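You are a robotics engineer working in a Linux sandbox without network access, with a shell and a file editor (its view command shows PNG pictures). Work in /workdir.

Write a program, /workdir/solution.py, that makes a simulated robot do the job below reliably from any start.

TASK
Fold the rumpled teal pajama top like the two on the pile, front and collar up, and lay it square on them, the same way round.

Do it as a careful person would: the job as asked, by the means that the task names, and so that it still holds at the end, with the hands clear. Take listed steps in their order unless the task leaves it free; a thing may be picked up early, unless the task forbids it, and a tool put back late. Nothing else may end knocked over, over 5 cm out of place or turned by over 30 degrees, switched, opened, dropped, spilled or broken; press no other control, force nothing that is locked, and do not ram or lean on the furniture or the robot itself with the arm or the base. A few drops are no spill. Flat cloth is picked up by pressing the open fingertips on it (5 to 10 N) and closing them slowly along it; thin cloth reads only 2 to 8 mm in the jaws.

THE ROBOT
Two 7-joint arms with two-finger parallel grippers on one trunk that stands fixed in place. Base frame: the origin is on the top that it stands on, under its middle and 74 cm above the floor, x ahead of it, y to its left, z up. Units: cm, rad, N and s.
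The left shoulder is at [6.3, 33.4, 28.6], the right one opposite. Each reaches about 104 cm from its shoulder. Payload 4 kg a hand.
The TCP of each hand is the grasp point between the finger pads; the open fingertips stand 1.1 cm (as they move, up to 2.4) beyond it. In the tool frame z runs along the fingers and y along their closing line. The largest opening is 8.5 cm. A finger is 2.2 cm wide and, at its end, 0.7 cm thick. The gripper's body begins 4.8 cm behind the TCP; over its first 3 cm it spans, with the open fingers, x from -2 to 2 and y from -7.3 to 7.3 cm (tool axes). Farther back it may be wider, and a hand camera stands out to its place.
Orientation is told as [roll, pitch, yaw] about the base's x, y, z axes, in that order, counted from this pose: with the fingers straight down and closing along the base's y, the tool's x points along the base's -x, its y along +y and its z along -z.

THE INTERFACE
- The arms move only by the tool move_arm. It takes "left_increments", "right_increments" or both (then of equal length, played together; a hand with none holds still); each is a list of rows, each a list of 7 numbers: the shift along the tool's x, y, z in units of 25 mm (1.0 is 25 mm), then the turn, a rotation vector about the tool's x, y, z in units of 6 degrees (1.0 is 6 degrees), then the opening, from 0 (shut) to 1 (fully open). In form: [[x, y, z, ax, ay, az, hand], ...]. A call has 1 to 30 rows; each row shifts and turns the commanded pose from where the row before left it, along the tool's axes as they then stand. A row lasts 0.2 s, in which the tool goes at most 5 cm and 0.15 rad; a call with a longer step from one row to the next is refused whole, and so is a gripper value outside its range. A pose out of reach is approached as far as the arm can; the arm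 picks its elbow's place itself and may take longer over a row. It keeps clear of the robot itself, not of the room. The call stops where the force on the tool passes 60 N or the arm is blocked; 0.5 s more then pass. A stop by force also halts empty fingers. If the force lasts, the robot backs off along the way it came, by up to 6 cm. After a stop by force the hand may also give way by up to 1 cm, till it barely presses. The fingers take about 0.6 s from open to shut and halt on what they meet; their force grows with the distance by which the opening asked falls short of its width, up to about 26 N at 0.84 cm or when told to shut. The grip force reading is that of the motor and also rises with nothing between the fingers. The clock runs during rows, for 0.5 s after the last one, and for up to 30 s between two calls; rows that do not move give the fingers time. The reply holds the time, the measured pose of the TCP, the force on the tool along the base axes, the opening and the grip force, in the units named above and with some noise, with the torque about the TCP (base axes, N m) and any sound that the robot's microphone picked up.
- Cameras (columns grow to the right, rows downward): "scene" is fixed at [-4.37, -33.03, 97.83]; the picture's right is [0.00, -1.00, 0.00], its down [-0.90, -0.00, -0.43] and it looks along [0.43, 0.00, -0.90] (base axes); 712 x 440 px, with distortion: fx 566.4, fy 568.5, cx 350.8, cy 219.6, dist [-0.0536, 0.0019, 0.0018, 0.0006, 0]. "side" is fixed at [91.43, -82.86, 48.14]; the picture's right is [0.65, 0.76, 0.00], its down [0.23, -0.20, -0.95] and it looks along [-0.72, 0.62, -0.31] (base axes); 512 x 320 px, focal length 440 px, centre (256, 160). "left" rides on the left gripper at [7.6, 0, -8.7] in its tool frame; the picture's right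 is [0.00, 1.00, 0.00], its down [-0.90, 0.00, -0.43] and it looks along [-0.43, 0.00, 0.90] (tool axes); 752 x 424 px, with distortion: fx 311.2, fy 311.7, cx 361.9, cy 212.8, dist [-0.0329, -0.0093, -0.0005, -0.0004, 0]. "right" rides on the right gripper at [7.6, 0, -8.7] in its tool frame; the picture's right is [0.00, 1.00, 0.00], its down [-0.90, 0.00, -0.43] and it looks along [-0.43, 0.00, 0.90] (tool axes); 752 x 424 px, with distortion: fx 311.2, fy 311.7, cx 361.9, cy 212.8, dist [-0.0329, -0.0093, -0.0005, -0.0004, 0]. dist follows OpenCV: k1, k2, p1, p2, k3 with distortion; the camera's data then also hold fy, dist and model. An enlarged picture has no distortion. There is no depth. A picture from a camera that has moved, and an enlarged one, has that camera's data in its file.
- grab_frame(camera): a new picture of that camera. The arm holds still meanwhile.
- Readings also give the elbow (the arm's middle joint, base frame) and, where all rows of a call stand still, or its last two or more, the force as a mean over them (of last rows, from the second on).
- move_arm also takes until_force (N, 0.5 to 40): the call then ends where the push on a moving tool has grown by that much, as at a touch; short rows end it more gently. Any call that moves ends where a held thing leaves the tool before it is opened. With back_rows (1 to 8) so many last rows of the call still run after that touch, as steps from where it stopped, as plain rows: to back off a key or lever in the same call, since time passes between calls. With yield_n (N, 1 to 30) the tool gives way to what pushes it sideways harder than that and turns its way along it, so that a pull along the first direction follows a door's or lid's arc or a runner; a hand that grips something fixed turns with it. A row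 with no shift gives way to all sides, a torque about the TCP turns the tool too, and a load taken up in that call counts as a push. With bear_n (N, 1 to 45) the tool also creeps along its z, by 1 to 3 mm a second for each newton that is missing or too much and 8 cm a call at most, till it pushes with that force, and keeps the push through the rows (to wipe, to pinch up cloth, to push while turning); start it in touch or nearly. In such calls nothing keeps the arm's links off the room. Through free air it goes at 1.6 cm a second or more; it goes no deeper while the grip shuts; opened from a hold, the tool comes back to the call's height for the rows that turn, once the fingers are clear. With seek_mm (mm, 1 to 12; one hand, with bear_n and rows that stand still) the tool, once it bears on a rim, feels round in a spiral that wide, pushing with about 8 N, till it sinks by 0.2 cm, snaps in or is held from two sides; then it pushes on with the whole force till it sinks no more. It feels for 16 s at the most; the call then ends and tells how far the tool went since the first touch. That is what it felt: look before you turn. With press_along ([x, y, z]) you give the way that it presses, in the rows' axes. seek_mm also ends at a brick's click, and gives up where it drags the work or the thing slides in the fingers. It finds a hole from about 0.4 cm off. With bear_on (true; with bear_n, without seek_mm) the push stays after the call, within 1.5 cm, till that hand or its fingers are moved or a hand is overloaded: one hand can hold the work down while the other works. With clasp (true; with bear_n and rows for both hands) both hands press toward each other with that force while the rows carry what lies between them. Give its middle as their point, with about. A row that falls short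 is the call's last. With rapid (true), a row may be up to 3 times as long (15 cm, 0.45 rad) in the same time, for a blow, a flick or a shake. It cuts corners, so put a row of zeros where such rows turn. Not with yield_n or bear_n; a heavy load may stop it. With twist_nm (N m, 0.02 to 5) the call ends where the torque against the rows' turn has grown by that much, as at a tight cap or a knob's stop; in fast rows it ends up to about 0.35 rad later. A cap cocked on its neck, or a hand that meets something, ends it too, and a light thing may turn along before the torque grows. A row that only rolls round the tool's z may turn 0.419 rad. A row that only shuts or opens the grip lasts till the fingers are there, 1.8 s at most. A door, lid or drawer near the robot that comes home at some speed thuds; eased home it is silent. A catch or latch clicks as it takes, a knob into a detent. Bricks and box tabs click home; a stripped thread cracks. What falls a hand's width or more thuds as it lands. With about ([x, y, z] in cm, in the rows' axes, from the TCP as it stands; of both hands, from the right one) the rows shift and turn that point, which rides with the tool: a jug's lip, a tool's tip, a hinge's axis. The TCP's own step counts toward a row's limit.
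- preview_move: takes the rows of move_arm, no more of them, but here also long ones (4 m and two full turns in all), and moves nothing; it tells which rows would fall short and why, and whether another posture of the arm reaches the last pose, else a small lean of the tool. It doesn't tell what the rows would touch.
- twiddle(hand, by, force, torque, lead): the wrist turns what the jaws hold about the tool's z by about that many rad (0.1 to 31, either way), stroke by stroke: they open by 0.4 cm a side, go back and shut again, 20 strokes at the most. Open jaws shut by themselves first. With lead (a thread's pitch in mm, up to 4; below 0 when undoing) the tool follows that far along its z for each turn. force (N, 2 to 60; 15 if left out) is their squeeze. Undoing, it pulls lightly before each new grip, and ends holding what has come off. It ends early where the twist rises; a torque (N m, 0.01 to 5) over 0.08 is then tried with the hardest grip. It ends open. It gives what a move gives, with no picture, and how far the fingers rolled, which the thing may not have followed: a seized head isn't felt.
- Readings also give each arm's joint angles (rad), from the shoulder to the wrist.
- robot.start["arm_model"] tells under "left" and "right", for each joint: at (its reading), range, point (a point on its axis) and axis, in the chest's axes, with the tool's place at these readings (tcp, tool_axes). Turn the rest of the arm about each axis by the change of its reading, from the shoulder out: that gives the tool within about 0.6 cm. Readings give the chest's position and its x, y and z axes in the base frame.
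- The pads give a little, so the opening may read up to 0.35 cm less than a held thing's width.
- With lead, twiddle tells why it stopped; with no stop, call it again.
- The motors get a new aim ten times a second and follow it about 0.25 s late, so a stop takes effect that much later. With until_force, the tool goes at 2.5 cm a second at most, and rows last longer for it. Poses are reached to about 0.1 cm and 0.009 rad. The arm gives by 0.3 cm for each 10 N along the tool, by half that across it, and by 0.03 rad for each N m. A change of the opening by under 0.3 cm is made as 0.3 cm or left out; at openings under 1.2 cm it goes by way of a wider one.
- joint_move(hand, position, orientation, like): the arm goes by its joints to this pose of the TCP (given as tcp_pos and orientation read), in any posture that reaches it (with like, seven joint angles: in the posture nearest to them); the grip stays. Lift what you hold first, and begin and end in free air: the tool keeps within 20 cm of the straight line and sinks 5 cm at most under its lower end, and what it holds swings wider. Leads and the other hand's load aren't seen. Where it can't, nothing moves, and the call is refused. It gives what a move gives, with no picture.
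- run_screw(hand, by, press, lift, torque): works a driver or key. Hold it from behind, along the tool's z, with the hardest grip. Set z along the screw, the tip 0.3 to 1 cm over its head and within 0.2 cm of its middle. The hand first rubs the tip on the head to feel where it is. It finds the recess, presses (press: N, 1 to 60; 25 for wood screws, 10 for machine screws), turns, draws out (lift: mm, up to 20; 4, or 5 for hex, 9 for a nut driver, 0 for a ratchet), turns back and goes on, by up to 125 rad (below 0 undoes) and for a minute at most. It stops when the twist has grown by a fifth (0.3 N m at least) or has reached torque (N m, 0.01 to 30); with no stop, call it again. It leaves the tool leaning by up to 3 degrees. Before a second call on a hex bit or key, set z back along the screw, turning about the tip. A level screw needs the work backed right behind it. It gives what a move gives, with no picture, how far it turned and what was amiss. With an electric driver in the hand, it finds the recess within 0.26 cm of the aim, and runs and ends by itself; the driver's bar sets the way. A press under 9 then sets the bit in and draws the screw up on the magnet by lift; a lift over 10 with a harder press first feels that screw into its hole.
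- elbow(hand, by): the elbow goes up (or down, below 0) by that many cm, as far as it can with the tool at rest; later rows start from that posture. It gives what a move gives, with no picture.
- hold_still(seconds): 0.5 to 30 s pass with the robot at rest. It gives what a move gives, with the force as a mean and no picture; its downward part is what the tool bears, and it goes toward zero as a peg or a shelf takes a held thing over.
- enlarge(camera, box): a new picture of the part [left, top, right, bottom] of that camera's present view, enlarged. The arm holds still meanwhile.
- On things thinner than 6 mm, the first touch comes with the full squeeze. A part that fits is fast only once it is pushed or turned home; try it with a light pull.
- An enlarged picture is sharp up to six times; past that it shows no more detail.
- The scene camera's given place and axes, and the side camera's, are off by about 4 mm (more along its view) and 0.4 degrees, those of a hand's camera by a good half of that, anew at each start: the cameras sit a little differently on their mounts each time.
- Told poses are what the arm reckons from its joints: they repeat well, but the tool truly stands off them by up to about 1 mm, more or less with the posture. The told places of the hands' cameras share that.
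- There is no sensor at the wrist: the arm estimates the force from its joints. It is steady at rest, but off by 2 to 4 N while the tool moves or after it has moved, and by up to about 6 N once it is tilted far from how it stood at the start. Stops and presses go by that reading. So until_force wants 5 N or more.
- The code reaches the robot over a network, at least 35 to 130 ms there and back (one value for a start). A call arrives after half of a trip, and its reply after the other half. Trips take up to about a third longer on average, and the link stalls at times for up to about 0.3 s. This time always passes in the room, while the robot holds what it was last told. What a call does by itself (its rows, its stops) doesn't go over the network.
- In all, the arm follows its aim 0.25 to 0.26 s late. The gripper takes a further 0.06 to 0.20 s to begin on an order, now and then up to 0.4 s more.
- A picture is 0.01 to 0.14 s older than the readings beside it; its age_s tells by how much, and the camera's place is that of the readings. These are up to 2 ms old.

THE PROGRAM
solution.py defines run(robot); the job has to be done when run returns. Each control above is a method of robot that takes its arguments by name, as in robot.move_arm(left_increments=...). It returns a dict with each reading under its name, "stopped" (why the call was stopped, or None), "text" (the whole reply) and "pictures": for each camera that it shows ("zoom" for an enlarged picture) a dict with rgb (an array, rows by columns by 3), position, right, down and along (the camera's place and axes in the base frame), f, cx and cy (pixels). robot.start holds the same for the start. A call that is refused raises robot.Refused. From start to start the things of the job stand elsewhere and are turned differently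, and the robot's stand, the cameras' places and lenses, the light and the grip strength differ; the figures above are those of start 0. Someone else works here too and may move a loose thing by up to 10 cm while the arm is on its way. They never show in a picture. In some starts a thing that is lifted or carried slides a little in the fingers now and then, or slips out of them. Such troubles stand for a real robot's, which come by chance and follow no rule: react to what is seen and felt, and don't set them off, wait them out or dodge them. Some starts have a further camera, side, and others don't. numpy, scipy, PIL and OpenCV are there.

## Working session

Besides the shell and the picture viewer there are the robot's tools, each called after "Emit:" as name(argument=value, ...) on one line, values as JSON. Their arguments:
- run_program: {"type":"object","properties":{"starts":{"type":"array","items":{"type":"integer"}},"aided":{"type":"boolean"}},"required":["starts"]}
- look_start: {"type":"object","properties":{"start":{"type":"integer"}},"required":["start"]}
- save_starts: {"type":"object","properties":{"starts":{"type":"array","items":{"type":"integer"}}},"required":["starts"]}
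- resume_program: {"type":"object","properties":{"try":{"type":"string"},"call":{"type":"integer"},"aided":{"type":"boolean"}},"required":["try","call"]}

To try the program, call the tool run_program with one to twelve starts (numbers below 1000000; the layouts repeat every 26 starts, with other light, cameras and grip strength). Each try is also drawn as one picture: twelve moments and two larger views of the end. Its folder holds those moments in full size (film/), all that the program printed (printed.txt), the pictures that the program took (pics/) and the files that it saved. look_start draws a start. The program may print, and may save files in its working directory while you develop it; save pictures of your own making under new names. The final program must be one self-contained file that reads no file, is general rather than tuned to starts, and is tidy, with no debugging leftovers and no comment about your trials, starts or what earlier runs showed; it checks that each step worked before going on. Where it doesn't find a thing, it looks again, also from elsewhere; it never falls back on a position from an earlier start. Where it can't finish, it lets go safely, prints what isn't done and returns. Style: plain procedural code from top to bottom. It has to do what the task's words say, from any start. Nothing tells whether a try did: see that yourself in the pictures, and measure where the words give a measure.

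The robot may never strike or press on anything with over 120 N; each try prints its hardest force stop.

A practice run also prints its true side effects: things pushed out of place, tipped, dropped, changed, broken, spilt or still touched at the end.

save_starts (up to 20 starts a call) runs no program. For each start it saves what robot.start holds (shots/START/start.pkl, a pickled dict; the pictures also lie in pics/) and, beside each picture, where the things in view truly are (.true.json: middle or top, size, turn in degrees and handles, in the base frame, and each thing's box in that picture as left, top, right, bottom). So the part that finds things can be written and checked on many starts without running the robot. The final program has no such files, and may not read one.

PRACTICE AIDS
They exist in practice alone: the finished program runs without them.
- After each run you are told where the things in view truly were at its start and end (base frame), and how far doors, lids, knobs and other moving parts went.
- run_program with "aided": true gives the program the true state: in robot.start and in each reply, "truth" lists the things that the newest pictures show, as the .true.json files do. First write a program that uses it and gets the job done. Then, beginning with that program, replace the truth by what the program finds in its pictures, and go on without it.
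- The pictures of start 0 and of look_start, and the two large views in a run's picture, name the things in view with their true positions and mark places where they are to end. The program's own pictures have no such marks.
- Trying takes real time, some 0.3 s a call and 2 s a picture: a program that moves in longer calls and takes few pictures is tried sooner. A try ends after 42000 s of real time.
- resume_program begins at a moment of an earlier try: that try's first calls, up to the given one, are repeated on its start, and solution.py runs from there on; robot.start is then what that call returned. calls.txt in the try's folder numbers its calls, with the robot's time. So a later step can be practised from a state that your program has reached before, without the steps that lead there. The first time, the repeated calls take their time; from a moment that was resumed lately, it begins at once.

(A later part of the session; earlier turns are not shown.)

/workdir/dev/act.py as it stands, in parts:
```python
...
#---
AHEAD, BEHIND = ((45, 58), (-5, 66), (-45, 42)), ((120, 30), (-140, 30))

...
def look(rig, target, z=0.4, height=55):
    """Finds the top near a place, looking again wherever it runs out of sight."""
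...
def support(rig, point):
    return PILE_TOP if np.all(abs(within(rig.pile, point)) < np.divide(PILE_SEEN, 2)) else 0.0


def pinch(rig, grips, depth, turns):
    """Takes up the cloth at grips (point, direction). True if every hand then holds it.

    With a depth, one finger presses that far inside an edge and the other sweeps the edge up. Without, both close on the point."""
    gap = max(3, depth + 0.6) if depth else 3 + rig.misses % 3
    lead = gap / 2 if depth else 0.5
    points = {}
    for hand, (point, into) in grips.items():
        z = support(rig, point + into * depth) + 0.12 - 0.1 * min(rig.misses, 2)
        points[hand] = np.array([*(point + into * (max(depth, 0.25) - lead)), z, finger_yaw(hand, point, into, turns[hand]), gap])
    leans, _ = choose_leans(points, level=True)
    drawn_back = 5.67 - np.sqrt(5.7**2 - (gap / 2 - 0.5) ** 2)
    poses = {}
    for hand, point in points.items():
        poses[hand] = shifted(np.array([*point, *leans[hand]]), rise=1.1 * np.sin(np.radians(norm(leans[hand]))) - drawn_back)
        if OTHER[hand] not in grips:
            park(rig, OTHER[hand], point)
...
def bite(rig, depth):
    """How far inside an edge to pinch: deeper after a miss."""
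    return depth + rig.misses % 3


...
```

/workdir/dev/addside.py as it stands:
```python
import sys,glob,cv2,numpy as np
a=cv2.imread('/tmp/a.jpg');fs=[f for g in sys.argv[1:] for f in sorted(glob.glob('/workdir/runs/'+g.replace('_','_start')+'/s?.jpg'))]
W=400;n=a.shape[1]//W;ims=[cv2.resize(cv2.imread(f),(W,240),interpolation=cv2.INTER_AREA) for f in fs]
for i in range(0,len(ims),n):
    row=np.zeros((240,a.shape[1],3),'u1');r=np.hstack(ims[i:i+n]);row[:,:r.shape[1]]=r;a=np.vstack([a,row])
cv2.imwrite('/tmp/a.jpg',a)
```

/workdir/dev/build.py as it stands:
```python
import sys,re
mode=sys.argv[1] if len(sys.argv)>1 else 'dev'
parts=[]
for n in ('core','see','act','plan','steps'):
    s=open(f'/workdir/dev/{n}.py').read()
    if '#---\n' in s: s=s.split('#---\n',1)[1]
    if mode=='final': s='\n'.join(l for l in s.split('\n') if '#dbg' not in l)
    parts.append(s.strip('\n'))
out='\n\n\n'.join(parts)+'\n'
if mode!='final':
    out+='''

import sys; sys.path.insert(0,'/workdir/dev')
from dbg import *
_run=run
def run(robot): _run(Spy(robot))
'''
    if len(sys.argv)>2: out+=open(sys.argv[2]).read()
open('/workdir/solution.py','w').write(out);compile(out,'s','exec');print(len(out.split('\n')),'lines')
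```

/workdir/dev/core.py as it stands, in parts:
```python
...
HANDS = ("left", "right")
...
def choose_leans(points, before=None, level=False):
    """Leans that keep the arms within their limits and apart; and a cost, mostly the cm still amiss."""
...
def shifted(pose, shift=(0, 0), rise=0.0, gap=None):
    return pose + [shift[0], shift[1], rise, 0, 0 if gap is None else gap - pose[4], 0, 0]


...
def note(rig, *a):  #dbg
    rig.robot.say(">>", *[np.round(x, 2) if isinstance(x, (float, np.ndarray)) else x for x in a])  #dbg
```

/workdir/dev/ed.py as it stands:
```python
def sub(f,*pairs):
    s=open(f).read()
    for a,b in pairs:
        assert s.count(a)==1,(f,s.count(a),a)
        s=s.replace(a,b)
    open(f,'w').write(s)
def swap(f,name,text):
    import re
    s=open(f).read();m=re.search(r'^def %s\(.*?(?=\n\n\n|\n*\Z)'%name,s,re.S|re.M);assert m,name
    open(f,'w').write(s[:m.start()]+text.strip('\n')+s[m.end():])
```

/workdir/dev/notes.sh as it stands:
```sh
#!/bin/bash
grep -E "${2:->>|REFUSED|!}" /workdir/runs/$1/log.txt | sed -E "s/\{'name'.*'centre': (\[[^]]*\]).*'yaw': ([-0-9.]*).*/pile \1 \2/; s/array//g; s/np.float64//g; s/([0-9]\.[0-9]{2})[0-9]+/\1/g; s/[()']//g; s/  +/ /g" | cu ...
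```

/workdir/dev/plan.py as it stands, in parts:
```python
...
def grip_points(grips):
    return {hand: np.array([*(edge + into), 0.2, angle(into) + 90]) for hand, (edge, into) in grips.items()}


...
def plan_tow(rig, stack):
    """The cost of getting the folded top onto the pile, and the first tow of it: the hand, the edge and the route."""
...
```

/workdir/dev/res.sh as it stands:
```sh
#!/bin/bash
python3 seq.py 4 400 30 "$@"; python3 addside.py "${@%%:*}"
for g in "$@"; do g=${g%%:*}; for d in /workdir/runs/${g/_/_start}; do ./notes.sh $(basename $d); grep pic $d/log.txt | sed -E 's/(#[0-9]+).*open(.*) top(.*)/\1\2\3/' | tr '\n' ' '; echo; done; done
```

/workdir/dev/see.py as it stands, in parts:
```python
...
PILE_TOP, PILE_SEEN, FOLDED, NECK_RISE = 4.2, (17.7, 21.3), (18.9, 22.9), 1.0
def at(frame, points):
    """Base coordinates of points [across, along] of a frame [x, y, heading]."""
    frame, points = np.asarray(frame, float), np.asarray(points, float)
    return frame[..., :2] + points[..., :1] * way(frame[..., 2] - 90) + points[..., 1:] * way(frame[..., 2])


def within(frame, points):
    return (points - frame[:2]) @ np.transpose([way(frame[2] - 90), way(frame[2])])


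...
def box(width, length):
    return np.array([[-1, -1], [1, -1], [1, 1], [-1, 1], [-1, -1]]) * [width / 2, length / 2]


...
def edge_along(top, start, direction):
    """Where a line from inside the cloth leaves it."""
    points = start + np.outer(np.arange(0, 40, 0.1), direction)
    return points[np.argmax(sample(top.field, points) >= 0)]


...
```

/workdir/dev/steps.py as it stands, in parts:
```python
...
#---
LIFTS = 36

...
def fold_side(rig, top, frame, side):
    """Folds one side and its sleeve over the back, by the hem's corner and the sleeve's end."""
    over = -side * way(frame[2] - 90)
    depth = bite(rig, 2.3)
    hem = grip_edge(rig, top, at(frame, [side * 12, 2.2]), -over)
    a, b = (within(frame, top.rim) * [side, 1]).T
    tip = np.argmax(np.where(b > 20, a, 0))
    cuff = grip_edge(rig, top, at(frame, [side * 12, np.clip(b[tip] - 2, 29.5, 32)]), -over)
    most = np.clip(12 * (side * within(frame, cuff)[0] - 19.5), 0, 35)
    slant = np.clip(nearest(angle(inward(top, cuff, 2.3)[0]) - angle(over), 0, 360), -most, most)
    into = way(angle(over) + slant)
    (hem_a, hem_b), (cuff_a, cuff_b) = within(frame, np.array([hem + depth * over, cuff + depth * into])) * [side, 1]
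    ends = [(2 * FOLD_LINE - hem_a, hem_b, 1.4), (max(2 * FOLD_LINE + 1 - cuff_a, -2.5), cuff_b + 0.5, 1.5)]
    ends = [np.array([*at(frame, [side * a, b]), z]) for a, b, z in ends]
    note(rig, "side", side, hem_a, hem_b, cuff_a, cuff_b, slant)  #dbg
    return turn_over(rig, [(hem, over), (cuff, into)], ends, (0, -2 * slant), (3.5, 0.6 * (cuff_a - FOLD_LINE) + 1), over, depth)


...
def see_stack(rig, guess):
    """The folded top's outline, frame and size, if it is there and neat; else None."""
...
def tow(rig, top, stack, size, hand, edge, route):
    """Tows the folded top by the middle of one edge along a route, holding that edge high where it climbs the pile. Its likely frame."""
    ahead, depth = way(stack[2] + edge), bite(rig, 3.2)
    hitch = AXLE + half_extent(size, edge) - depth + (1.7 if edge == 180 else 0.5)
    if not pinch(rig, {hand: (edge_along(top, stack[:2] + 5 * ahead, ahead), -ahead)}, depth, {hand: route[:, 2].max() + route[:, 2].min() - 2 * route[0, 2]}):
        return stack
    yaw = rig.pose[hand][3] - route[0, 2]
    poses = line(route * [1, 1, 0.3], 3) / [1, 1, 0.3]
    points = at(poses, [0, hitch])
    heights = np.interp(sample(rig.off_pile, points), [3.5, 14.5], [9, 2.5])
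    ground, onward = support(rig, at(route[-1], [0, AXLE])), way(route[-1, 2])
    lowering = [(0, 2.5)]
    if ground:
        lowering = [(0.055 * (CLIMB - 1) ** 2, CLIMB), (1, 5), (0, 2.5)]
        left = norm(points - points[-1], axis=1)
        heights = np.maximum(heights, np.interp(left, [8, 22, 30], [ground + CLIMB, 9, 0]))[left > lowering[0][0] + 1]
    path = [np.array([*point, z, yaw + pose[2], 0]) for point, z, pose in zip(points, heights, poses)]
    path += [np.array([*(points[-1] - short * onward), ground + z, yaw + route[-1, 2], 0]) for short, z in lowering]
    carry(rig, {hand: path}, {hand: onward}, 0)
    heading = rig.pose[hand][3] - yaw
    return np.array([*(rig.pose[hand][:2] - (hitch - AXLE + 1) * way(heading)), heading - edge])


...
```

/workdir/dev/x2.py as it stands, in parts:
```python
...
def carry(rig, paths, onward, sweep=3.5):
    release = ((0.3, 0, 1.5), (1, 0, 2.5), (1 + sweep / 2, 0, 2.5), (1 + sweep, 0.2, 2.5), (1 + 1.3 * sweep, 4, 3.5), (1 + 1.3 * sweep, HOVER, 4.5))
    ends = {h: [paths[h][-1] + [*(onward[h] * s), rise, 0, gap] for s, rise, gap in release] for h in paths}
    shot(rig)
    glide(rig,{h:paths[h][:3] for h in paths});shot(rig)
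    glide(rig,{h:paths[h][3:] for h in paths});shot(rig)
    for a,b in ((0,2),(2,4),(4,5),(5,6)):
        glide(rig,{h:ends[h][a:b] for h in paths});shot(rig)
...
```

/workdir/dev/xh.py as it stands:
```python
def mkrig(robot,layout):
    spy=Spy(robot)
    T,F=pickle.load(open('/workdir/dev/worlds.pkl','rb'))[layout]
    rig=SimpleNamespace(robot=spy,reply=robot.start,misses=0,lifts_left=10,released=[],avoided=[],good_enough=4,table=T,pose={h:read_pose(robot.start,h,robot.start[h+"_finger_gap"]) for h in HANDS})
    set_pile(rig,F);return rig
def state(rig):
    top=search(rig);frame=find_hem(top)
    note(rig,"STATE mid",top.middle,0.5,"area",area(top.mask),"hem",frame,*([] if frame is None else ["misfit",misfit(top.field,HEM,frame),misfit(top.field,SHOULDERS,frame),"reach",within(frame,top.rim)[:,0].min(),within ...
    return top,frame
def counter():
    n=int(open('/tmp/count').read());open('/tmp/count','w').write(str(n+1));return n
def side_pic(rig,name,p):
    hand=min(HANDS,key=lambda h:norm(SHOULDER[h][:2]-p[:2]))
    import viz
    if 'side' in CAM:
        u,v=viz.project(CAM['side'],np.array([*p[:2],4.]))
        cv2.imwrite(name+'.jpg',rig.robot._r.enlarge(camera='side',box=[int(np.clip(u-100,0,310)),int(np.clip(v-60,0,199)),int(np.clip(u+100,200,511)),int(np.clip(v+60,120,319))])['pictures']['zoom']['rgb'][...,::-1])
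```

View /tmp/a.jpg

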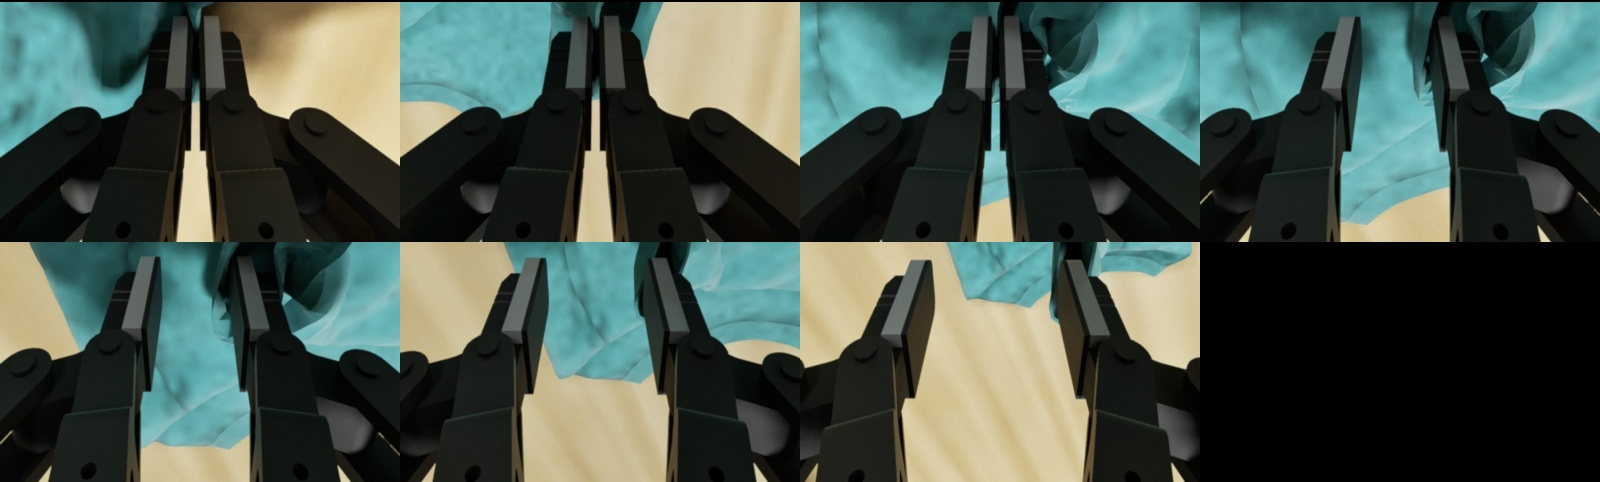

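```bash
cd /workdir/dev; sed -i 's/gap = max(3, depth + 0.6) if depth/gap = max(3, depth + CLEAR) if depth/; s/^AHEAD, BEHIND/CLEAR = 0.6\nAHEAD, BEHIND/' act.py; sed -i 's/np.clip(b\[tip\] - 2, 29.5, 32)/np.clip(b[tip] - 2, 29.5, BMAX)/; s/    depth = bite(rig, 2.3)/    depth = bite(rig, DEEP)/; s/^LIFTS = 36/LIFTS = 36\nBMAX, DEEP = 32, 2.3/' steps.py; cat xh.py > x2.py; cat >> x2.py <<'E'
def run(robot):
    global CLEAR,BMAX,DEEP
    CLEAR,BMAX,DEEP=[(2,32,2.3),(2,29.5,2.3),(0.6,29.5,2.3),(2,30.5,3.2)][counter()]
    rig=mkrig(robot,0);rig.expected=np.array([42.,21])
    top=look(rig,rig.expected,0.6)
    fold_side(rig,top,np.array([40.88,42.85,262.85]),-1)
    top=look(rig,rig.expected,0.6)
    note(rig,"FOLDED mid",top.middle,0.6)
E
python3 build.py dev x2.py; echo 0 > /tmp/count
```

```text
1220 lines
```

Emit:
resume_program(try="031_start52", call=122, aided=true)

```text
start 52: the program ran to its end; ended at 409 s after 19 calls; force stops 0; side effects: none; picture: runs/033_start52/film.png
truly, at the start (base frame, cm): teal pajama top middle [30.4, -25.7, 2.2], its own corners (two of the hem, then the upper outer ends) [[31.8, -31.1, 0.3], [29.9, -25.2, 0.2], [37.1, -23.6, 0.1], [18.3, -28.0, 0.2]], the middle of its top edge [27.8, -20.6, 0.2], 22% lying open; folded pajama top middle [57.7, -26.4, 3.1], turned 1.0 degrees; folded pajama top middle [57.6, -25.6, 1.0], turned -1.0 degrees
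truly, at the end (base frame, cm): teal pajama top middle [42.9, 1.6, 0.9], its own corners (two of the hem, then the upper outer ends) [[51.2, 22.1, 0.8], [53.3, 14.8, 1.5], [50.8, -18.2, 5.9], [40.5, -8.3, 1.4]], the middle of its top edge [31.9, -12.7, 0.2], 58% lying open; folded pajama top middle [57.7, -26.4, 3.1], turned 1.0 degrees; folded pajama top middle [57.6, -25.6, 1.0], turned -1.0 degrees
```

Emit:
resume_program(try="031_start52", call=122, aided=true)

```text
start 52: the program ran to its end; ended at 402 s after 15 calls; force stops 0; side effects: none; picture: runs/034_start52/film.png
truly, at the start (base frame, cm): teal pajama top middle [30.4, -25.7, 2.2], its own corners (two of the hem, then the upper outer ends) [[31.8, -31.1, 0.3], [29.9, -25.2, 0.2], [37.1, -23.6, 0.1], [18.3, -28.0, 0.2]], the middle of its top edge [27.8, -20.6, 0.2], 22% lying open; folded pajama top middle [57.7, -26.4, 3.1], turned 1.0 degrees; folded pajama top middle [57.6, -25.6, 1.0], turned -1.0 degrees
truly, at the end (base frame, cm): teal pajama top middle [38.5, 20.9, 0.8], its own corners (two of the hem, then the upper outer ends) [[38.1, 43.5, 0.8], [45.2, 42.4, 1.6], [37.8, 9.9, 1.6], [41.5, 9.1, 1.3]], the middle of its top edge [35.7, 1.3, 0.2], 55% lying open
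```

Emit:
resume_program(try="031_start52", call=122, aided=true)

```text
start 52: the program ran to its end; ended at 400 s after 15 calls; force stops 0; side effects: none; picture: runs/035_start52/film.png
truly, at the start (base frame, cm): teal pajama top middle [30.4, -25.7, 2.2], its own corners (two of the hem, then the upper outer ends) [[31.8, -31.1, 0.3], [29.9, -25.2, 0.2], [37.1, -23.6, 0.1], [18.3, -28.0, 0.2]], the middle of its top edge [27.8, -20.6, 0.2], 22% lying open; folded pajama top middle [57.7, -26.4, 3.1], turned 1.0 degrees; folded pajama top middle [57.6, -25.6, 1.0], turned -1.0 degrees
truly, at the end (base frame, cm): teal pajama top middle [37.9, 20.7, 0.8], its own corners (two of the hem, then the upper outer ends) [[37.8, 43.3, 0.8], [47.3, 42.0, 1.7], [33.1, 11.1, 1.2], [40.7, 9.2, 1.1]], the middle of its top edge [35.6, 1.1, 0.2], 54% lying open
```

Emit:
resume_program(try="031_start52", call=122, aided=true)

```text
start 52: the program ran to its end; ended at 403 s after 17 calls; force stops 0; side effects: none; picture: runs/036_start52/film.png
truly, at the start (base frame, cm): teal pajama top middle [30.4, -25.7, 2.2], its own corners (two of the hem, then the upper outer ends) [[31.8, -31.1, 0.3], [29.9, -25.2, 0.2], [37.1, -23.6, 0.1], [18.3, -28.0, 0.2]], the middle of its top edge [27.8, -20.6, 0.2], 22% lying open; folded pajama top middle [57.7, -26.4, 3.1], turned 1.0 degrees; folded pajama top middle [57.6, -25.6, 1.0], turned -1.0 degrees
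truly, at the end (base frame, cm): teal pajama top middle [37.7, 20.9, 0.8], its own corners (two of the hem, then the upper outer ends) [[38.8, 43.5, 0.8], [45.5, 41.9, 1.8], [36.3, 8.9, 3.9], [40.9, 9.3, 1.2]], the middle of its top edge [35.4, 1.3, 0.2], 51% lying open
```

```bash
cd /workdir/dev; ./res.sh '03[3-6]_52'
```

```text
>> side -1 13.1 2.2 19.21 31.77 17.65
>> FOLDED mid [43.56 2.21] 0.6
#3 0.73 3.2 #6 0.73 3.2 #15 0.58 6.1 #19 0.58 6.1 
>> side -1 13.1 2.2 18.58 30.12 15.6
>> FOLDED mid [39.04 22.2 ] 0.6
#3 0.73 3.2 #6 0.73 3.2 #15 0.55 4.5 
>> side -1 13.1 2.2 18.58 30.12 15.6
>> FOLDED mid [38.7 22.32] 0.6
#3 0.73 3.2 #6 0.73 3.2 #15 0.54 4.5 
>> side -1 12.2 2.2 17.96 31.49 18.0
REFUSED joint_move it found no way there; nothing moved
>> FOLDED mid [38.43 22.37] 0.6
#3 0.73 3.2 #6 0.73 3.2 #16 0.51 4.2 
```

View /tmp/a.jpg

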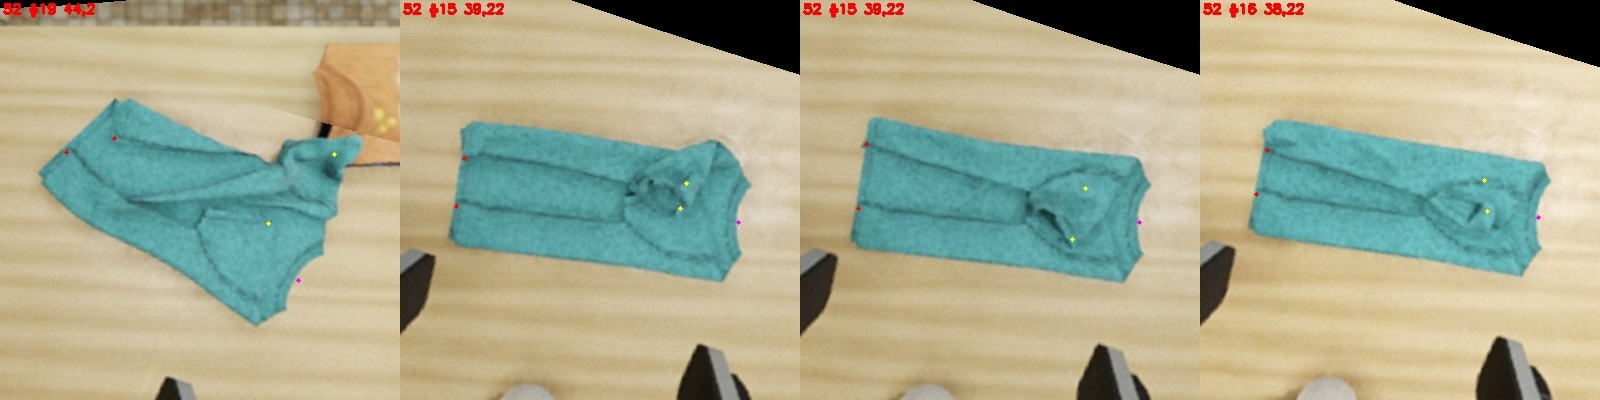

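```bash
cd /workdir/runs; grep -E "joint_move.*real [0-9]{2,}s" 0{17,2*,3*}_*/log.txt | awk '{split($4,a,/[(+,]/); r=$8+0; if (r>2.6*a[3]+3) print $1,$4,$8}' | head -30; grep -c ">> lay" 02[13]_*/log.txt | awk -F: '{s+=$2} END{print s}'
```

```text
021_start14/log.txt:#54 (+5.7, 61s
021_start14/log.txt:#55 (+3.7, 50s
021_start14/log.txt:#58 (+6.3, 81s
021_start14/log.txt:#61 (+14.7, 177s
021_start14/log.txt:#64 (+14.9, 147s
021_start14/log.txt:#65 (+5.9, 57s
021_start2/log.txt:#35 (+2.8, 46s
021_start2/log.txt:#38 (+2.2, 33s
021_start2/log.txt:#41 (+6.7, 96s
021_start2/log.txt:#42 (+6.3, 81s
021_start2/log.txt:#45 (+7.0, 97s
021_start2/log.txt:#46 (+7.1, 100s
021_start24/log.txt:#137 (+6.5, 55s
021_start24/log.txt:#138 (+9.3, 86s
021_start24/log.txt:#141 (+2.6, 26s
021_start24/log.txt:#142 (+8.6, 76s
021_start24/log.txt:#146 (+3.4, 35s
021_start24/log.txt:#149 (+2.8, 28s
021_start24/log.txt:#152 (+4.3, 41s
021_start24/log.txt:#156 (+3.6, 34s
021_start24/log.txt:#159 (+2.8, 22s
021_start24/log.txt:#162 (+4.4, 35s
021_start24/log.txt:#163 (+2.9, 20s
021_start24/log.txt:#164 (+7.0, 54s
021_start24/log.txt:#167 (+1.9, 16s
021_start24/log.txt:#176 (+1.7, 15s
021_start24/log.txt:#179 (+2.4, 18s
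021_start24/log.txt:#185 (+8.3, 85s
021_start24/log.txt:#205 (+15.3, 115s
021_start24/log.txt:#209 (+2.6, 20s
230
```

```bash
cd /workdir/dev; cat > cling.py <<'E'
import glob,re,sys
for f in sorted(g for a in sys.argv[1:] for g in glob.glob('/workdir/runs/'+a+'_*/log.txt')):
    L=[];last=''
    for l in open(f):
        if l.startswith('>>'): last=l[:40].strip()
        m=re.match(r'#(\d+) (\w+) t=\S+ \(\+([\d.]+), (\d+) rows\) real (\d+)',l)
        if m: L.append((int(m[1]),m[2],float(m[3]),int(m[4]),int(m[5]),last))
    for i in range(1,len(L)-3):
        busy=lambda x:x[4]>1.6*x[2]+3
        if L[i-1][1]=='move_arm' and L[i-1][4]>8 and L[i][1]=='joint_move' and (busy(L[i]) or busy(L[i+1])) and not busy(L[i+3]): print(f.split('/')[3],L[i],L[i+1][:5])
E
python3 cling.py 017 02? 03?
```

```text
021_start6 (170, 'joint_move', 3.6, 0, 11, '>> FOLDED mid [32.69  1.07] 0.6 [1, -1]') (171, 'joint_move', 7.1, 0, 6)
023_start75 (155, 'joint_move', 3.4, 0, 9, '>> side -1 11.2 2.2 17.81 29.66 4.02') (156, 'joint_move', 4.5, 0, 4)
030_start52 (28, 'joint_move', 5.3, 0, 31, '>> side 1 14.3 2.2 20.65 30.77 -32.08') (29, 'joint_move', 4.4, 0, 4)
033_start52 (12, 'joint_move', 6.9, 0, 27, '>> side -1 13.1 2.2 19.21 31.77 17.65') (13, 'joint_move', 4.3, 0, 3)
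```

```bash
cd /workdir/dev; sed -i 's/gap = max(3, depth + CLEAR) if depth/gap = max(3, depth + 0.6) if depth/; /^CLEAR = 0.6/d' act.py; sed -i 's/    depth = bite(rig, DEEP)/    depth = bite(rig, 2.3)/; /^BMAX, DEEP/d' steps.py; cat > /tmp/e.py <<'E'
from ed import *
sub('steps.py',('''    a, b = (within(frame, top.rim) * [side, 1]).T
    tip = np.argmax(np.where(b > 20, a, 0))
''',''),('np.clip(b[tip] - 2, 29.5, BMAX)','28.7'),('cuff_b + 0.5, 1.5','cuff_b, 1.5'),('- 19.5), 0, 35)','- 19.5), 0, 20)'))
E
PYTHONPATH=. python3 /tmp/e.py; python3 build.py dev x_full.py
```

```text
1223 lines
```

Emit:
resume_program(try="023_start52", call=87, aided=true)

```text
start 52: the program ran to its end; ended at 500 s after 87 calls; force stops 0; side effects: none; picture: runs/037_start52/film.png
truly, at the start (base frame, cm): teal pajama top middle [30.4, -25.7, 2.2], its own corners (two of the hem, then the upper outer ends) [[31.8, -31.1, 0.3], [29.9, -25.2, 0.2], [37.1, -23.6, 0.1], [18.3, -28.0, 0.2]], the middle of its top edge [27.8, -20.6, 0.2], 22% lying open; folded pajama top middle [57.7, -26.4, 3.1], turned 1.0 degrees; folded pajama top middle [57.6, -25.6, 1.0], turned -1.0 degrees
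truly, at the end (base frame, cm): teal pajama top middle [58.2, -28.9, 5.6], its own corners (two of the hem, then the upper outer ends) [[55.4, -21.0, 4.9], [62.5, -21.3, 5.0], [64.8, -27.9, 5.5], [61.4, -26.0, 4.8]], the middle of its top edge [57.7, -16.7, 4.3], 29% lying open; folded pajama top middle [57.7, -26.4, 3.1], turned 1.0 degrees; folded pajama top middle [57.6, -25.6, 1.0], turned -1.0 degrees
```

Emit:
resume_program(try="023_start52", call=87, aided=true)

```text
start 52: the program ran to its end; ended at 465 s after 75 calls; force stops 0; side effects: none; picture: runs/038_start52/film.png
truly, at the start (base frame, cm): teal pajama top middle [30.4, -25.7, 2.2], its own corners (two of the hem, then the upper outer ends) [[31.8, -31.1, 0.3], [29.9, -25.2, 0.2], [37.1, -23.6, 0.1], [18.3, -28.0, 0.2]], the middle of its top edge [27.8, -20.6, 0.2], 22% lying open; folded pajama top middle [57.7, -26.4, 3.1], turned 1.0 degrees; folded pajama top middle [57.6, -25.6, 1.0], turned -1.0 degrees
truly, at the end (base frame, cm): teal pajama top middle [58.0, -28.0, 5.5], its own corners (two of the hem, then the upper outer ends) [[55.2, -20.9, 5.5], [64.3, -21.6, 5.3], [63.0, -25.6, 5.4], [58.8, -26.7, 7.1]], the middle of its top edge [59.8, -15.0, 4.3], 30% lying open; folded pajama top middle [57.7, -26.4, 3.1], turned 1.0 degrees; folded pajama top middle [57.6, -25.6, 1.0], turned -1.0 degrees
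```

```bash
cd /workdir/dev; ./res.sh '03[78]_52'
```

```text
>> STATE mid [38.63 22.27] 0.5 area 1373.33 hem [ 41.28 42.89 261.95] misfit 0.37 0.23 reach -20.83 18.44
>> STATE mid [38.31 21.39] 0.5 area 1447.67 hem [ 41.17 42.62 262.26] misfit 0.37 0.46 reach -22.62 22.21
>> side 1 14.6 2.2 18.58 29.32 -15.6
>> FOLDED mid [42.11 21.28] 0.6 [1] [ 40.68 42.86 263.18] [-0.49 -0.47 -0.35 -0.31 -0.27] [ 0.07 -0.05 -0.18]
>> side -1 12.9 2.2 18.93 29.46 19.2
>> FOLDED mid [38.99 22.05] 0.6 [1, -1] [ 41.27 43.02 263.85] [0.25 0.2 0.28 0.07 0.16] [ 0.28 0.25 0.32 0.38 -0.22]
>> cross 0
>> pile [ 57.7 -26.4] [ 57.85 -26.13 90.86] pile [57.7, -26.4, 3.1] 1.0
>> STACK mid [39.82 36.68] 1.2 [ 39.96 37.23 441.66] [20.2 23.3] out 0.28 on pile [-16.93 63.62] -9.2 pile [57.7, -26.4, 3.1] 1.0
>> tow 2.28 right 180 [ 40.9 43.66 621.66 40.9 43.66 671.7 49.1 34.46 671.7 49.1 34.46 649.45 57.29 11.27 649.45 57.29 11.27 630.86]
>> pile [ 57.85 -26.13] [ 57.87 -26.17 91.51] pile [57.7, -26.4, 3.1] 1.0
>> STACK mid [58.08 2.21] 1.2 [ 58.07 2.61 452.37] [19.87 23.06] out 0.45 on pile [ 0.96 28.76] 0.86 pile [57.7, -26.4, 3.1] 1.0
>> tow 1.36 right 180 [ 57.8 9.1 632.37 57.8 9.1 623.1 57.45 6.16 623.1 57.45 6.16 623.1 57.09 3.22 623.1 57.09 3.22 631.51 57.7 -19.67 631.51]
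>> pile [ 57.87 -26.17] None pile [57.7, -26.4, 3.1] 1.0
>> pile [ 57.87 -26.17] None pile [57.7, -26.4, 3.1] 1.0
>> pile not confirmed
>> STACK mid [ 58.12 -27.69] 5.4 [ 58.18 -27.33 446.49] [20.11 22.87] out 0.4 on pile [ 0.28 -1.17] -5.02 pile [57.7, -26.4, 3.1] 1.0
#3 0.9 3.0 #6 0.9 3.0 #15 0.95 3.1 #18 0.95 3.1 #22 0.95 3.1 #31 0.74 2.6 #34 0.74 2.6 #43 0.56 3.5 #52 0.31 3.6 #56 0.31 3.6 #66 0.3 4.2 #70 0.3 4.2 #78 0.29 9.7 #81 0.29 9.7 #84 0.29 9.7 
>> STATE mid [38.61 22.28] 0.5 area 1374.22 hem [ 41.24 42.89 262.03] misfit 0.38 0.22 reach -20.82 18.35
>> STATE mid [38.24 21.16] 0.5 area 1456.0 hem [ 41.19 42.46 262.09] misfit 0.36 0.50 reach -23.7 22.73
>> side 1 14.4 2.2 18.58 29.32 -15.6
>> FOLDED mid [42.14 20.88] 0.6 [1] [ 40.95 42.54 262.83] [-0.06 -0.29 -0.2 -0.11 -0.28] [-0.06 0.1 -0.08]
>> side -1 13.0 2.2 18.03 29.08 9.6
>> FOLDED mid [38.72 22.13] 0.6 [1, -1] [ 41.81 42.66 261.39] [-0.11 -0.21 -0.15 0.16 0.22] [-0.35 0. 0.03 0.05 0.41]
>> cross 0
>> pile [ 57.7 -26.4] [ 57.85 -26.14 90.94] pile [57.7, -26.4, 3.1] 1.0
>> STACK mid [41. 37.59] 1.2 [ 40.83 38.36 448.21] [19.35 24.22] out 0.79 on pile [-15.96 64.77] -2.74 pile [57.7, -26.4, 3.1] 1.0
>> tow 2.06 right 180 [ 41.03 44.86 628.21 41.03 44.86 656.12 56.14 14.06 656.12 56.14 14.06 651.46 57.24 11.25 651.46 57.24 11.25 630.94 57.75 -19.64 630.94]
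>> pile [ 57.85 -26.14] None pile [57.7, -26.4, 3.1] 1.0
>> pile [ 57.85 -26.14] None pile [57.7, -26.4, 3.1] 1.0
>> pile not confirmed
>> STACK mid [ 58.33 -26.69] 5.4 [ 58.41 -26.25 443.65] [18.95 24.39] out 0.46 on pile [ 0.56 -0.12] -7.29 pile [57.7, -26.4, 3.1] 1.0
#3 0.9 3.0 #6 0.9 3.0 #15 0.96 2.8 #18 0.96 2.8 #22 0.96 2.8 #31 0.74 2.9 #34 0.74 2.9 #43 0.55 4.3 #52 0.31 4.2 #56 0.31 4.2 #66 0.3 8.1 #69 0.3 8.1 #72 0.3 8.1 
```

View /tmp/a.jpg

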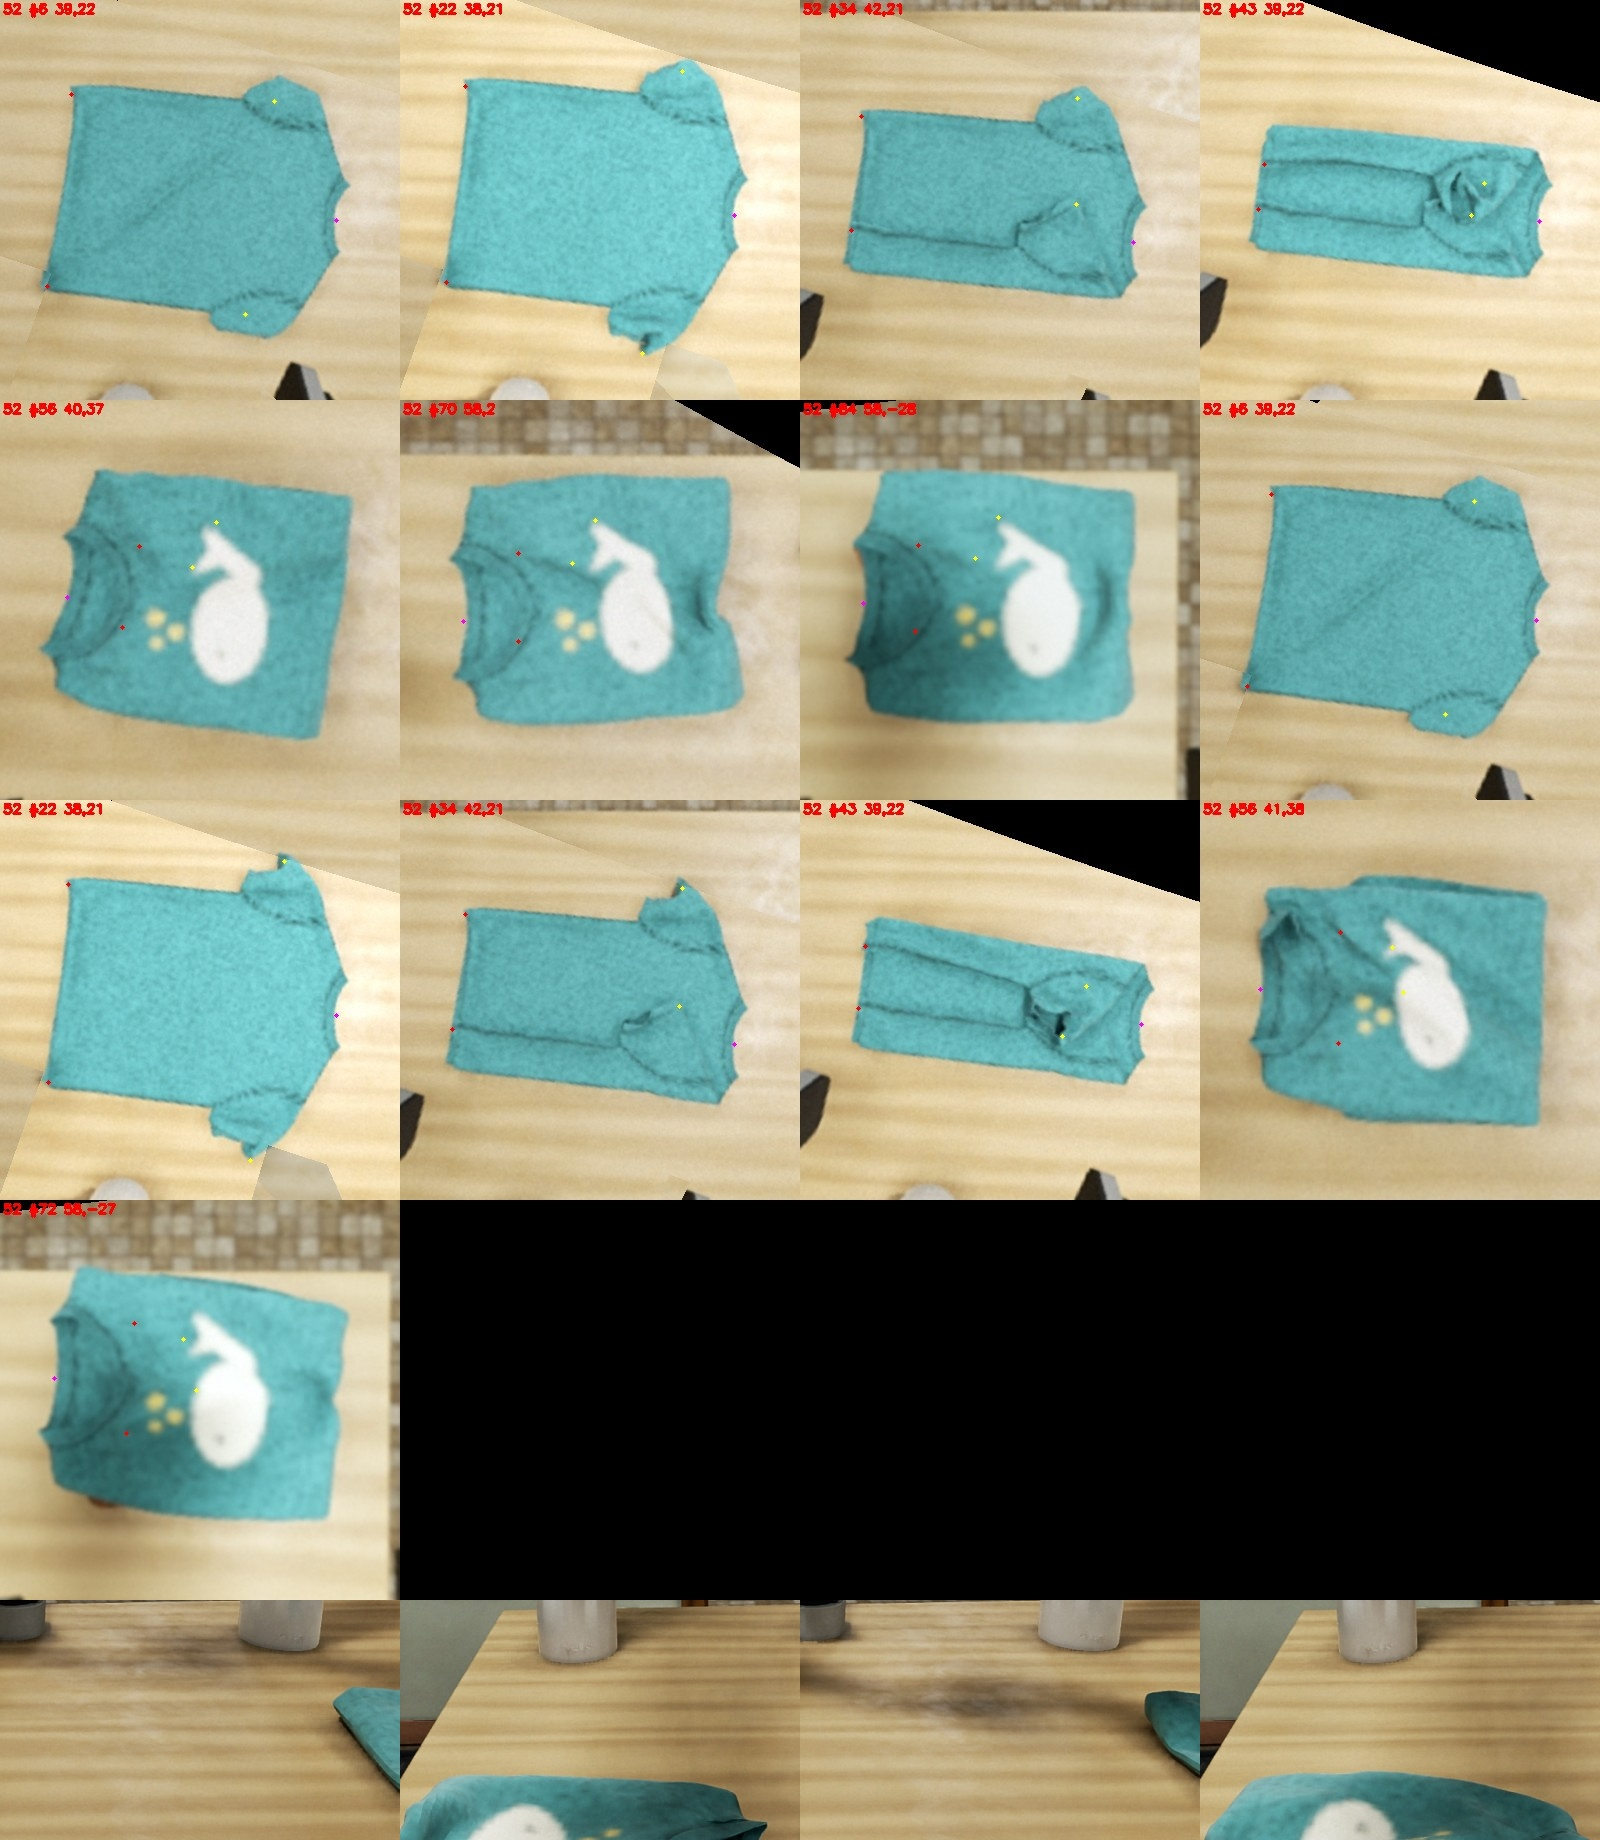

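```bash
cd /workdir/runs; ls 021_start1 | head -30 | tr '\n' ' '; f=$(ls 021_start1/*.py); sed -n '/^def tow(/,/^def bring/p;/^def carry/,/^$/p' $f; grep -n "grab" 037_start52/calls.txt | tail -8 | tr '\n' ';'; grep -A22 ">> tow 1.36" 037_start52/log.txt | cut -c1-150
```

```text
calls.txt film film.png log.txt p01_left.pkl p02_left.pkl p03_left.pkl p04_right.pkl p05_right.pkl p06_right.pkl p07_right.pkl p08_right.pkl p09_right.pkl p10_left.pkl p11_right.pkl p12_left.pkl p13_right.pkl p14_left.pkl p15_right.pkl p16_right.pkl p17_left.pkl p18_right.pkl p19_left.pkl p20_left.pkl p21_left.pkl p22_left.pkl p23_left.pkl p24_left.pkl p25_right.pkl p26_right.pkl def carry(rig, paths, onward, sweep=3.5, step=4.5):
    """Takes the held cloth along the paths, then opens and strokes the loose end flat. False if that was cut short."""
    release = ((0.3, 0, 1.5), (1, 0, 2.5), (1 + sweep / 2, 0, 2.5), (1 + sweep, 0.2, 2.5), (1 + 1.3 * sweep, 4, 2.5), (1 + 1.3 * sweep, HOVER, 2.5))
    ends = {h: [paths[h][-1] + [*(onward[h] * s), rise, 0, gap] for s, rise, gap in release] for h in paths}
    if glide(rig, {h: list(paths[h]) + ends[h] for h in paths}, step):
        return True
    if any(holds(rig, hand) for hand in paths):
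        glide(rig, {h: [paths[h][-1] + [0, 0, 3, 0, 0]] for h in paths})
    let_go(rig, paths)
    return False

def tow(rig, top, stack, size, hand, edge, route):
    """Tows the folded top by the middle of one edge along a route, lifting that edge where it climbs the pile."""
    ahead = way(stack[2] + edge)
    hitch = AXLE + half_extent(size, edge) - (1.3 if edge == 180 else 2.5)
    if not pinch(rig, {hand: (edge_along(top, stack[:2], ahead), -ahead)}, 3, 4, {hand: route[:, 2].max() + route[:, 2].min() - 2 * route[0, 2]}):
        return stack
    poses = line(route * [1, 1, 0.3], 3) / [1, 1, 0.3]
    points = at(poses, [0, hitch])
    heights = np.interp(sample(rig.off_pile, points), [3.5, 14.5], [9, 2.5])
    path = [np.array([*point, z, rig.pose[hand][3] + pose[2] - route[0, 2], 0]) for point, z, pose in zip(points, heights, poses)]
    onward = way(route[-1, 2])
    path[-1:] = [path[-1] - [*onward, 0, 0, 0], path[-1] + [0, 0, support(rig, points[-1] - 3 * onward) + 2.5 - heights[-1], 0, 0]]
    carry(rig, {hand: path}, {hand: onward}, 0)
    return np.array([*at(route[-1], [0, AXLE]), route[-1, 2] - edge])


def bring_to_pile(rig, stack):
131:131 391.8 s grab_frame;141:141 419.5 s grab_frame;145:145 427.9 s grab_frame;155:155 459.6 s grab_frame;159:159 470.2 s grab_frame;167:167 493.6 s grab_frame;170:170 496.8 s grab_frame;173:173 500.0 s grab_frame;>> tow 1.36 right 180 [ 57.8    9.1  632.37  57.8    9.1  623.1   57.45   6.16 623.1   57.45   6.16 623.1   57.09   3.22 623.1   57.09   3.22 631.51  
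#71 joint_move t=475.2 (+5.1, 0 rows) real 4s 
     l [30.04, 61.67, 34.21] [   0.   15. -130.] F [0.8, -0.3, -0.4] gap 8.53 0.1 q [-0.8 -0.   0.1  1.8 -0.   1.1  0. ]
#72 joint_move t=480.6 (+5.4, 0 rows) real 3s 
     r [58.47, -6.58, 13.28] [  -0.    0. -178.] F [-1.0, -1.3, 0.5] gap 8.48 0.0 q [ 0.5  0.8  0.   1.2 -0.   1.1 -0.4]
#73 move_arm t=482.5 (+1.9, 6 rows) real 8s 
     r [58.51, -6.56, 2.72] [  -0.    0. -178.] F [-0.8, 0.1, 8.4] gap 3.87 1.1 q [ 0.5  0.9  0.   1.3 -0.   0.9 -0.4]
#74 move_arm t=483.6 (+1.1, 2 rows) real 16s 
     r [58.5, -4.75, 2.86] [  -0.    0. -178.] F [-0.2, -2.6, 7.2] gap 0.39 27.1 q [ 0.5  1.   0.   1.3 -0.   0.9 -0.4]
#75 move_arm t=490.2 (+6.6, 26 rows) real 76s 
     r [58.16, -37.22, 19.95] [  -0.   -0. -179.] F [2.5, -0.3, 0.9] gap 4.55 0.1 q [-0.1  0.6  0.   1.4 -0.   1.2  0.1]
#76 joint_move t=492.1 (+1.9, 0 rows) real 1s 
     r [52.75, -26.81, 34.66] [   0.   14. -173.] F [0.3, -2.3, 0.4] gap 4.55 0.0 q [ 0.1  0.2 -0.   1.5  0.   1.2 -0. ]
#77 move_arm t=493.5 (+1.4, 2 rows) real 1s 
     r [52.75, -26.8, 34.64] [   0.   14. -173.] F [0.3, -2.3, 0.4] gap 8.53 0.0 q [ 0.1  0.2 -0.   1.5  0.   1.2 -0. ]
#78 pic p13 right [[55.4, -21.0, 4.9], [62.5, -21.3, 5.0], [64.8, -27.9, 5.5], [61.4, -26.0, 4.8]] neck [57.7, -16.7, 4.3] open 0.29 top 9.7
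>> pile [ 57.87 -26.17] None {'name': 'folded pajama top', 'centre': [57.7, -26.4, 3.1], 'size': [18.9, 22.9, 2.1], 'yaw': 1.0, 'tilt': 0, 'foot_top_z
#79 joint_move t=495.7 (+2.2, 0 rows) real 1s 
     r [56.13, -20.23, 34.72] [   0.   14. -166.] F [0.5, -3.4, 0.3] gap 8.53 0.1 q [ 0.2  0.3 -0.   1.4  0.   1.2  0. ]
#80 move_arm t=496.7 (+1.0, 2 rows) real 1s 
     r [56.13, -20.22, 34.69] [   0.   14. -166.] F [0.5, -3.4, 0.4] gap 8.53 0.0 q [ 0.2  0.3 -0.   1.4  0.   1.2  0. ]
#81 pic p14 right [[55.4, -21.0, 4.9], [62.5, -21.3, 5.0], [64.8, -27.9, 5.5], [61.4, -26.0, 4.8]] neck [57.7, -16.7, 4.3] open 0.29 top 9.7
>> pile [ 57.87 -26.17] None {'name': 'folded pajama top', 'centre': [57.7, -26.4, 3.1], 'size': [18.9, 22.9, 2.1], 'yaw': 1.0, 'tilt': 0, 'foot_top_z
```

```bash
cd /workdir/dev; cat > /tmp/e.py <<'E'
from ed import *
sub('steps.py',('''def bring_to_pile(rig, stack):''','''def corner_errors(rig, stack, size):
    """How far each corner of the folded top is from that of the pile, across and along it."""
    return within(rig.pile, at(stack, box(*size))) - box(*FOLDED)


def square_up(rig, top, stack, size):
    """Pulls the edge that falls shortest of the pile's out to it, gripping off its middle to turn the top as well."""
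    errors, pulls = corner_errors(rig, stack, FOLDED), []
    for k, normal in enumerate(np.array([(0, -1), (1, 0), (0, 1), (-1, 0)])):
        first, last = -errors[k:k + 2] @ normal
        part = np.clip(0.25 * (last - first) / max(first + last, 0.1), -0.3, 0.3)
        start = at(stack, part * (box(*size)[k + 1] - box(*size)[k]))
        pulls.append(((first + last) / 2 + part * (last - first), start, at(stack, normal) - stack[:2]))
    amount, start, out = max(pulls, key=lambda pull: pull[0])
    grip = (edge_along(top, start, out), -out)
    hand = min(HANDS, key=lambda h: choose_leans(grip_points({h: grip}), level=True)[1])
    note(rig, "square", amount, within(stack, grip[0]))  #dbg
    if pinch(rig, {hand: grip}, bite(rig, 2.5), {hand: 0}):
        carry(rig, {hand: [shifted(rig.pose[hand], out * (amount + 0.3), 1.2)[:5]]}, {hand: out}, 1)


def bring_to_pile(rig, stack):'''),
('bite(rig, 3.2)','bite(rig, TD)'),('lowering = [(0, 2.5)]','lowering = [(0, TZ)]'),('(1, 5), (0, 2.5)]','(1, 5), (0, TZ)]'),('{hand: onward}, 0)','{hand: onward}, TS)'),('(1.7 if edge == 180 else 0.5)','(TO if edge == 180 else TO - 1.2)'),('LIFTS = 36','LIFTS = 36\nTD, TZ, TS, TO = 3.2, 2.5, 0, 1.7'))
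sub('act.py',('support(rig, point + into * depth) + 0.12','1.05 * support(rig, point + into * depth) + 0.12'))
E
PYTHONPATH=. python3 /tmp/e.py; cat xh.py > x2.py; cat >> x2.py <<'E'
def run(robot):
    global TD,TZ,TS,TO
    v=counter()
    rig=mkrig(robot,0)
    if v==3:
        stack=rig.pile.copy()
        for _ in range(2):
            top,stack,size=see_stack(rig,stack)
            square_up(rig,top,stack,size)
        see_stack(rig,stack);return
    TD,TZ,TS,TO=[(3.2,1.6,2.5,0.6),(2.3,2,0,1.0),(2.3,1.4,2.5,0.3)][v]
    top,stack,size=see_stack(rig,np.array([40,37,82.]))
    cost,hand,edge,route=plan_tow(rig,stack);note(rig,'tow',route.ravel())
    stack=tow(rig,top,stack,size,hand,edge,route)
    see_stack(rig,stack)
E
python3 build.py dev x2.py; echo 0 > /tmp/count; tail -4 ../runs/038_start52/calls.txt
```

```text
1245 lines
159 463.6 s joint_move
160 464.6 s move_arm
161 464.7 s grab_frame
162 465.0 s enlarge
```

Emit:
resume_program(try="037_start52", call=145, aided=true)

```text
start 52: the program ran to its end; ended at 461 s after 13 calls; force stops 0; side effects: none; picture: runs/039_start52/film.png
truly, at the start (base frame, cm): teal pajama top middle [30.4, -25.7, 2.2], its own corners (two of the hem, then the upper outer ends) [[31.8, -31.1, 0.3], [29.9, -25.2, 0.2], [37.1, -23.6, 0.1], [18.3, -28.0, 0.2]], the middle of its top edge [27.8, -20.6, 0.2], 22% lying open; folded pajama top middle [57.7, -26.4, 3.1], turned 1.0 degrees; folded pajama top middle [57.6, -25.6, 1.0], turned -1.0 degrees
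truly, at the end (base frame, cm): teal pajama top middle [57.6, -26.9, 5.5], its own corners (two of the hem, then the upper outer ends) [[54.8, -18.8, 5.1], [61.6, -18.9, 5.0], [64.2, -25.3, 5.6], [60.7, -23.5, 4.7]], the middle of its top edge [56.5, -14.9, 4.1], 29% lying open; folded pajama top middle [57.7, -26.4, 3.1], turned 1.0 degrees; folded pajama top middle [57.6, -25.6, 1.0], turned -1.0 degrees
```

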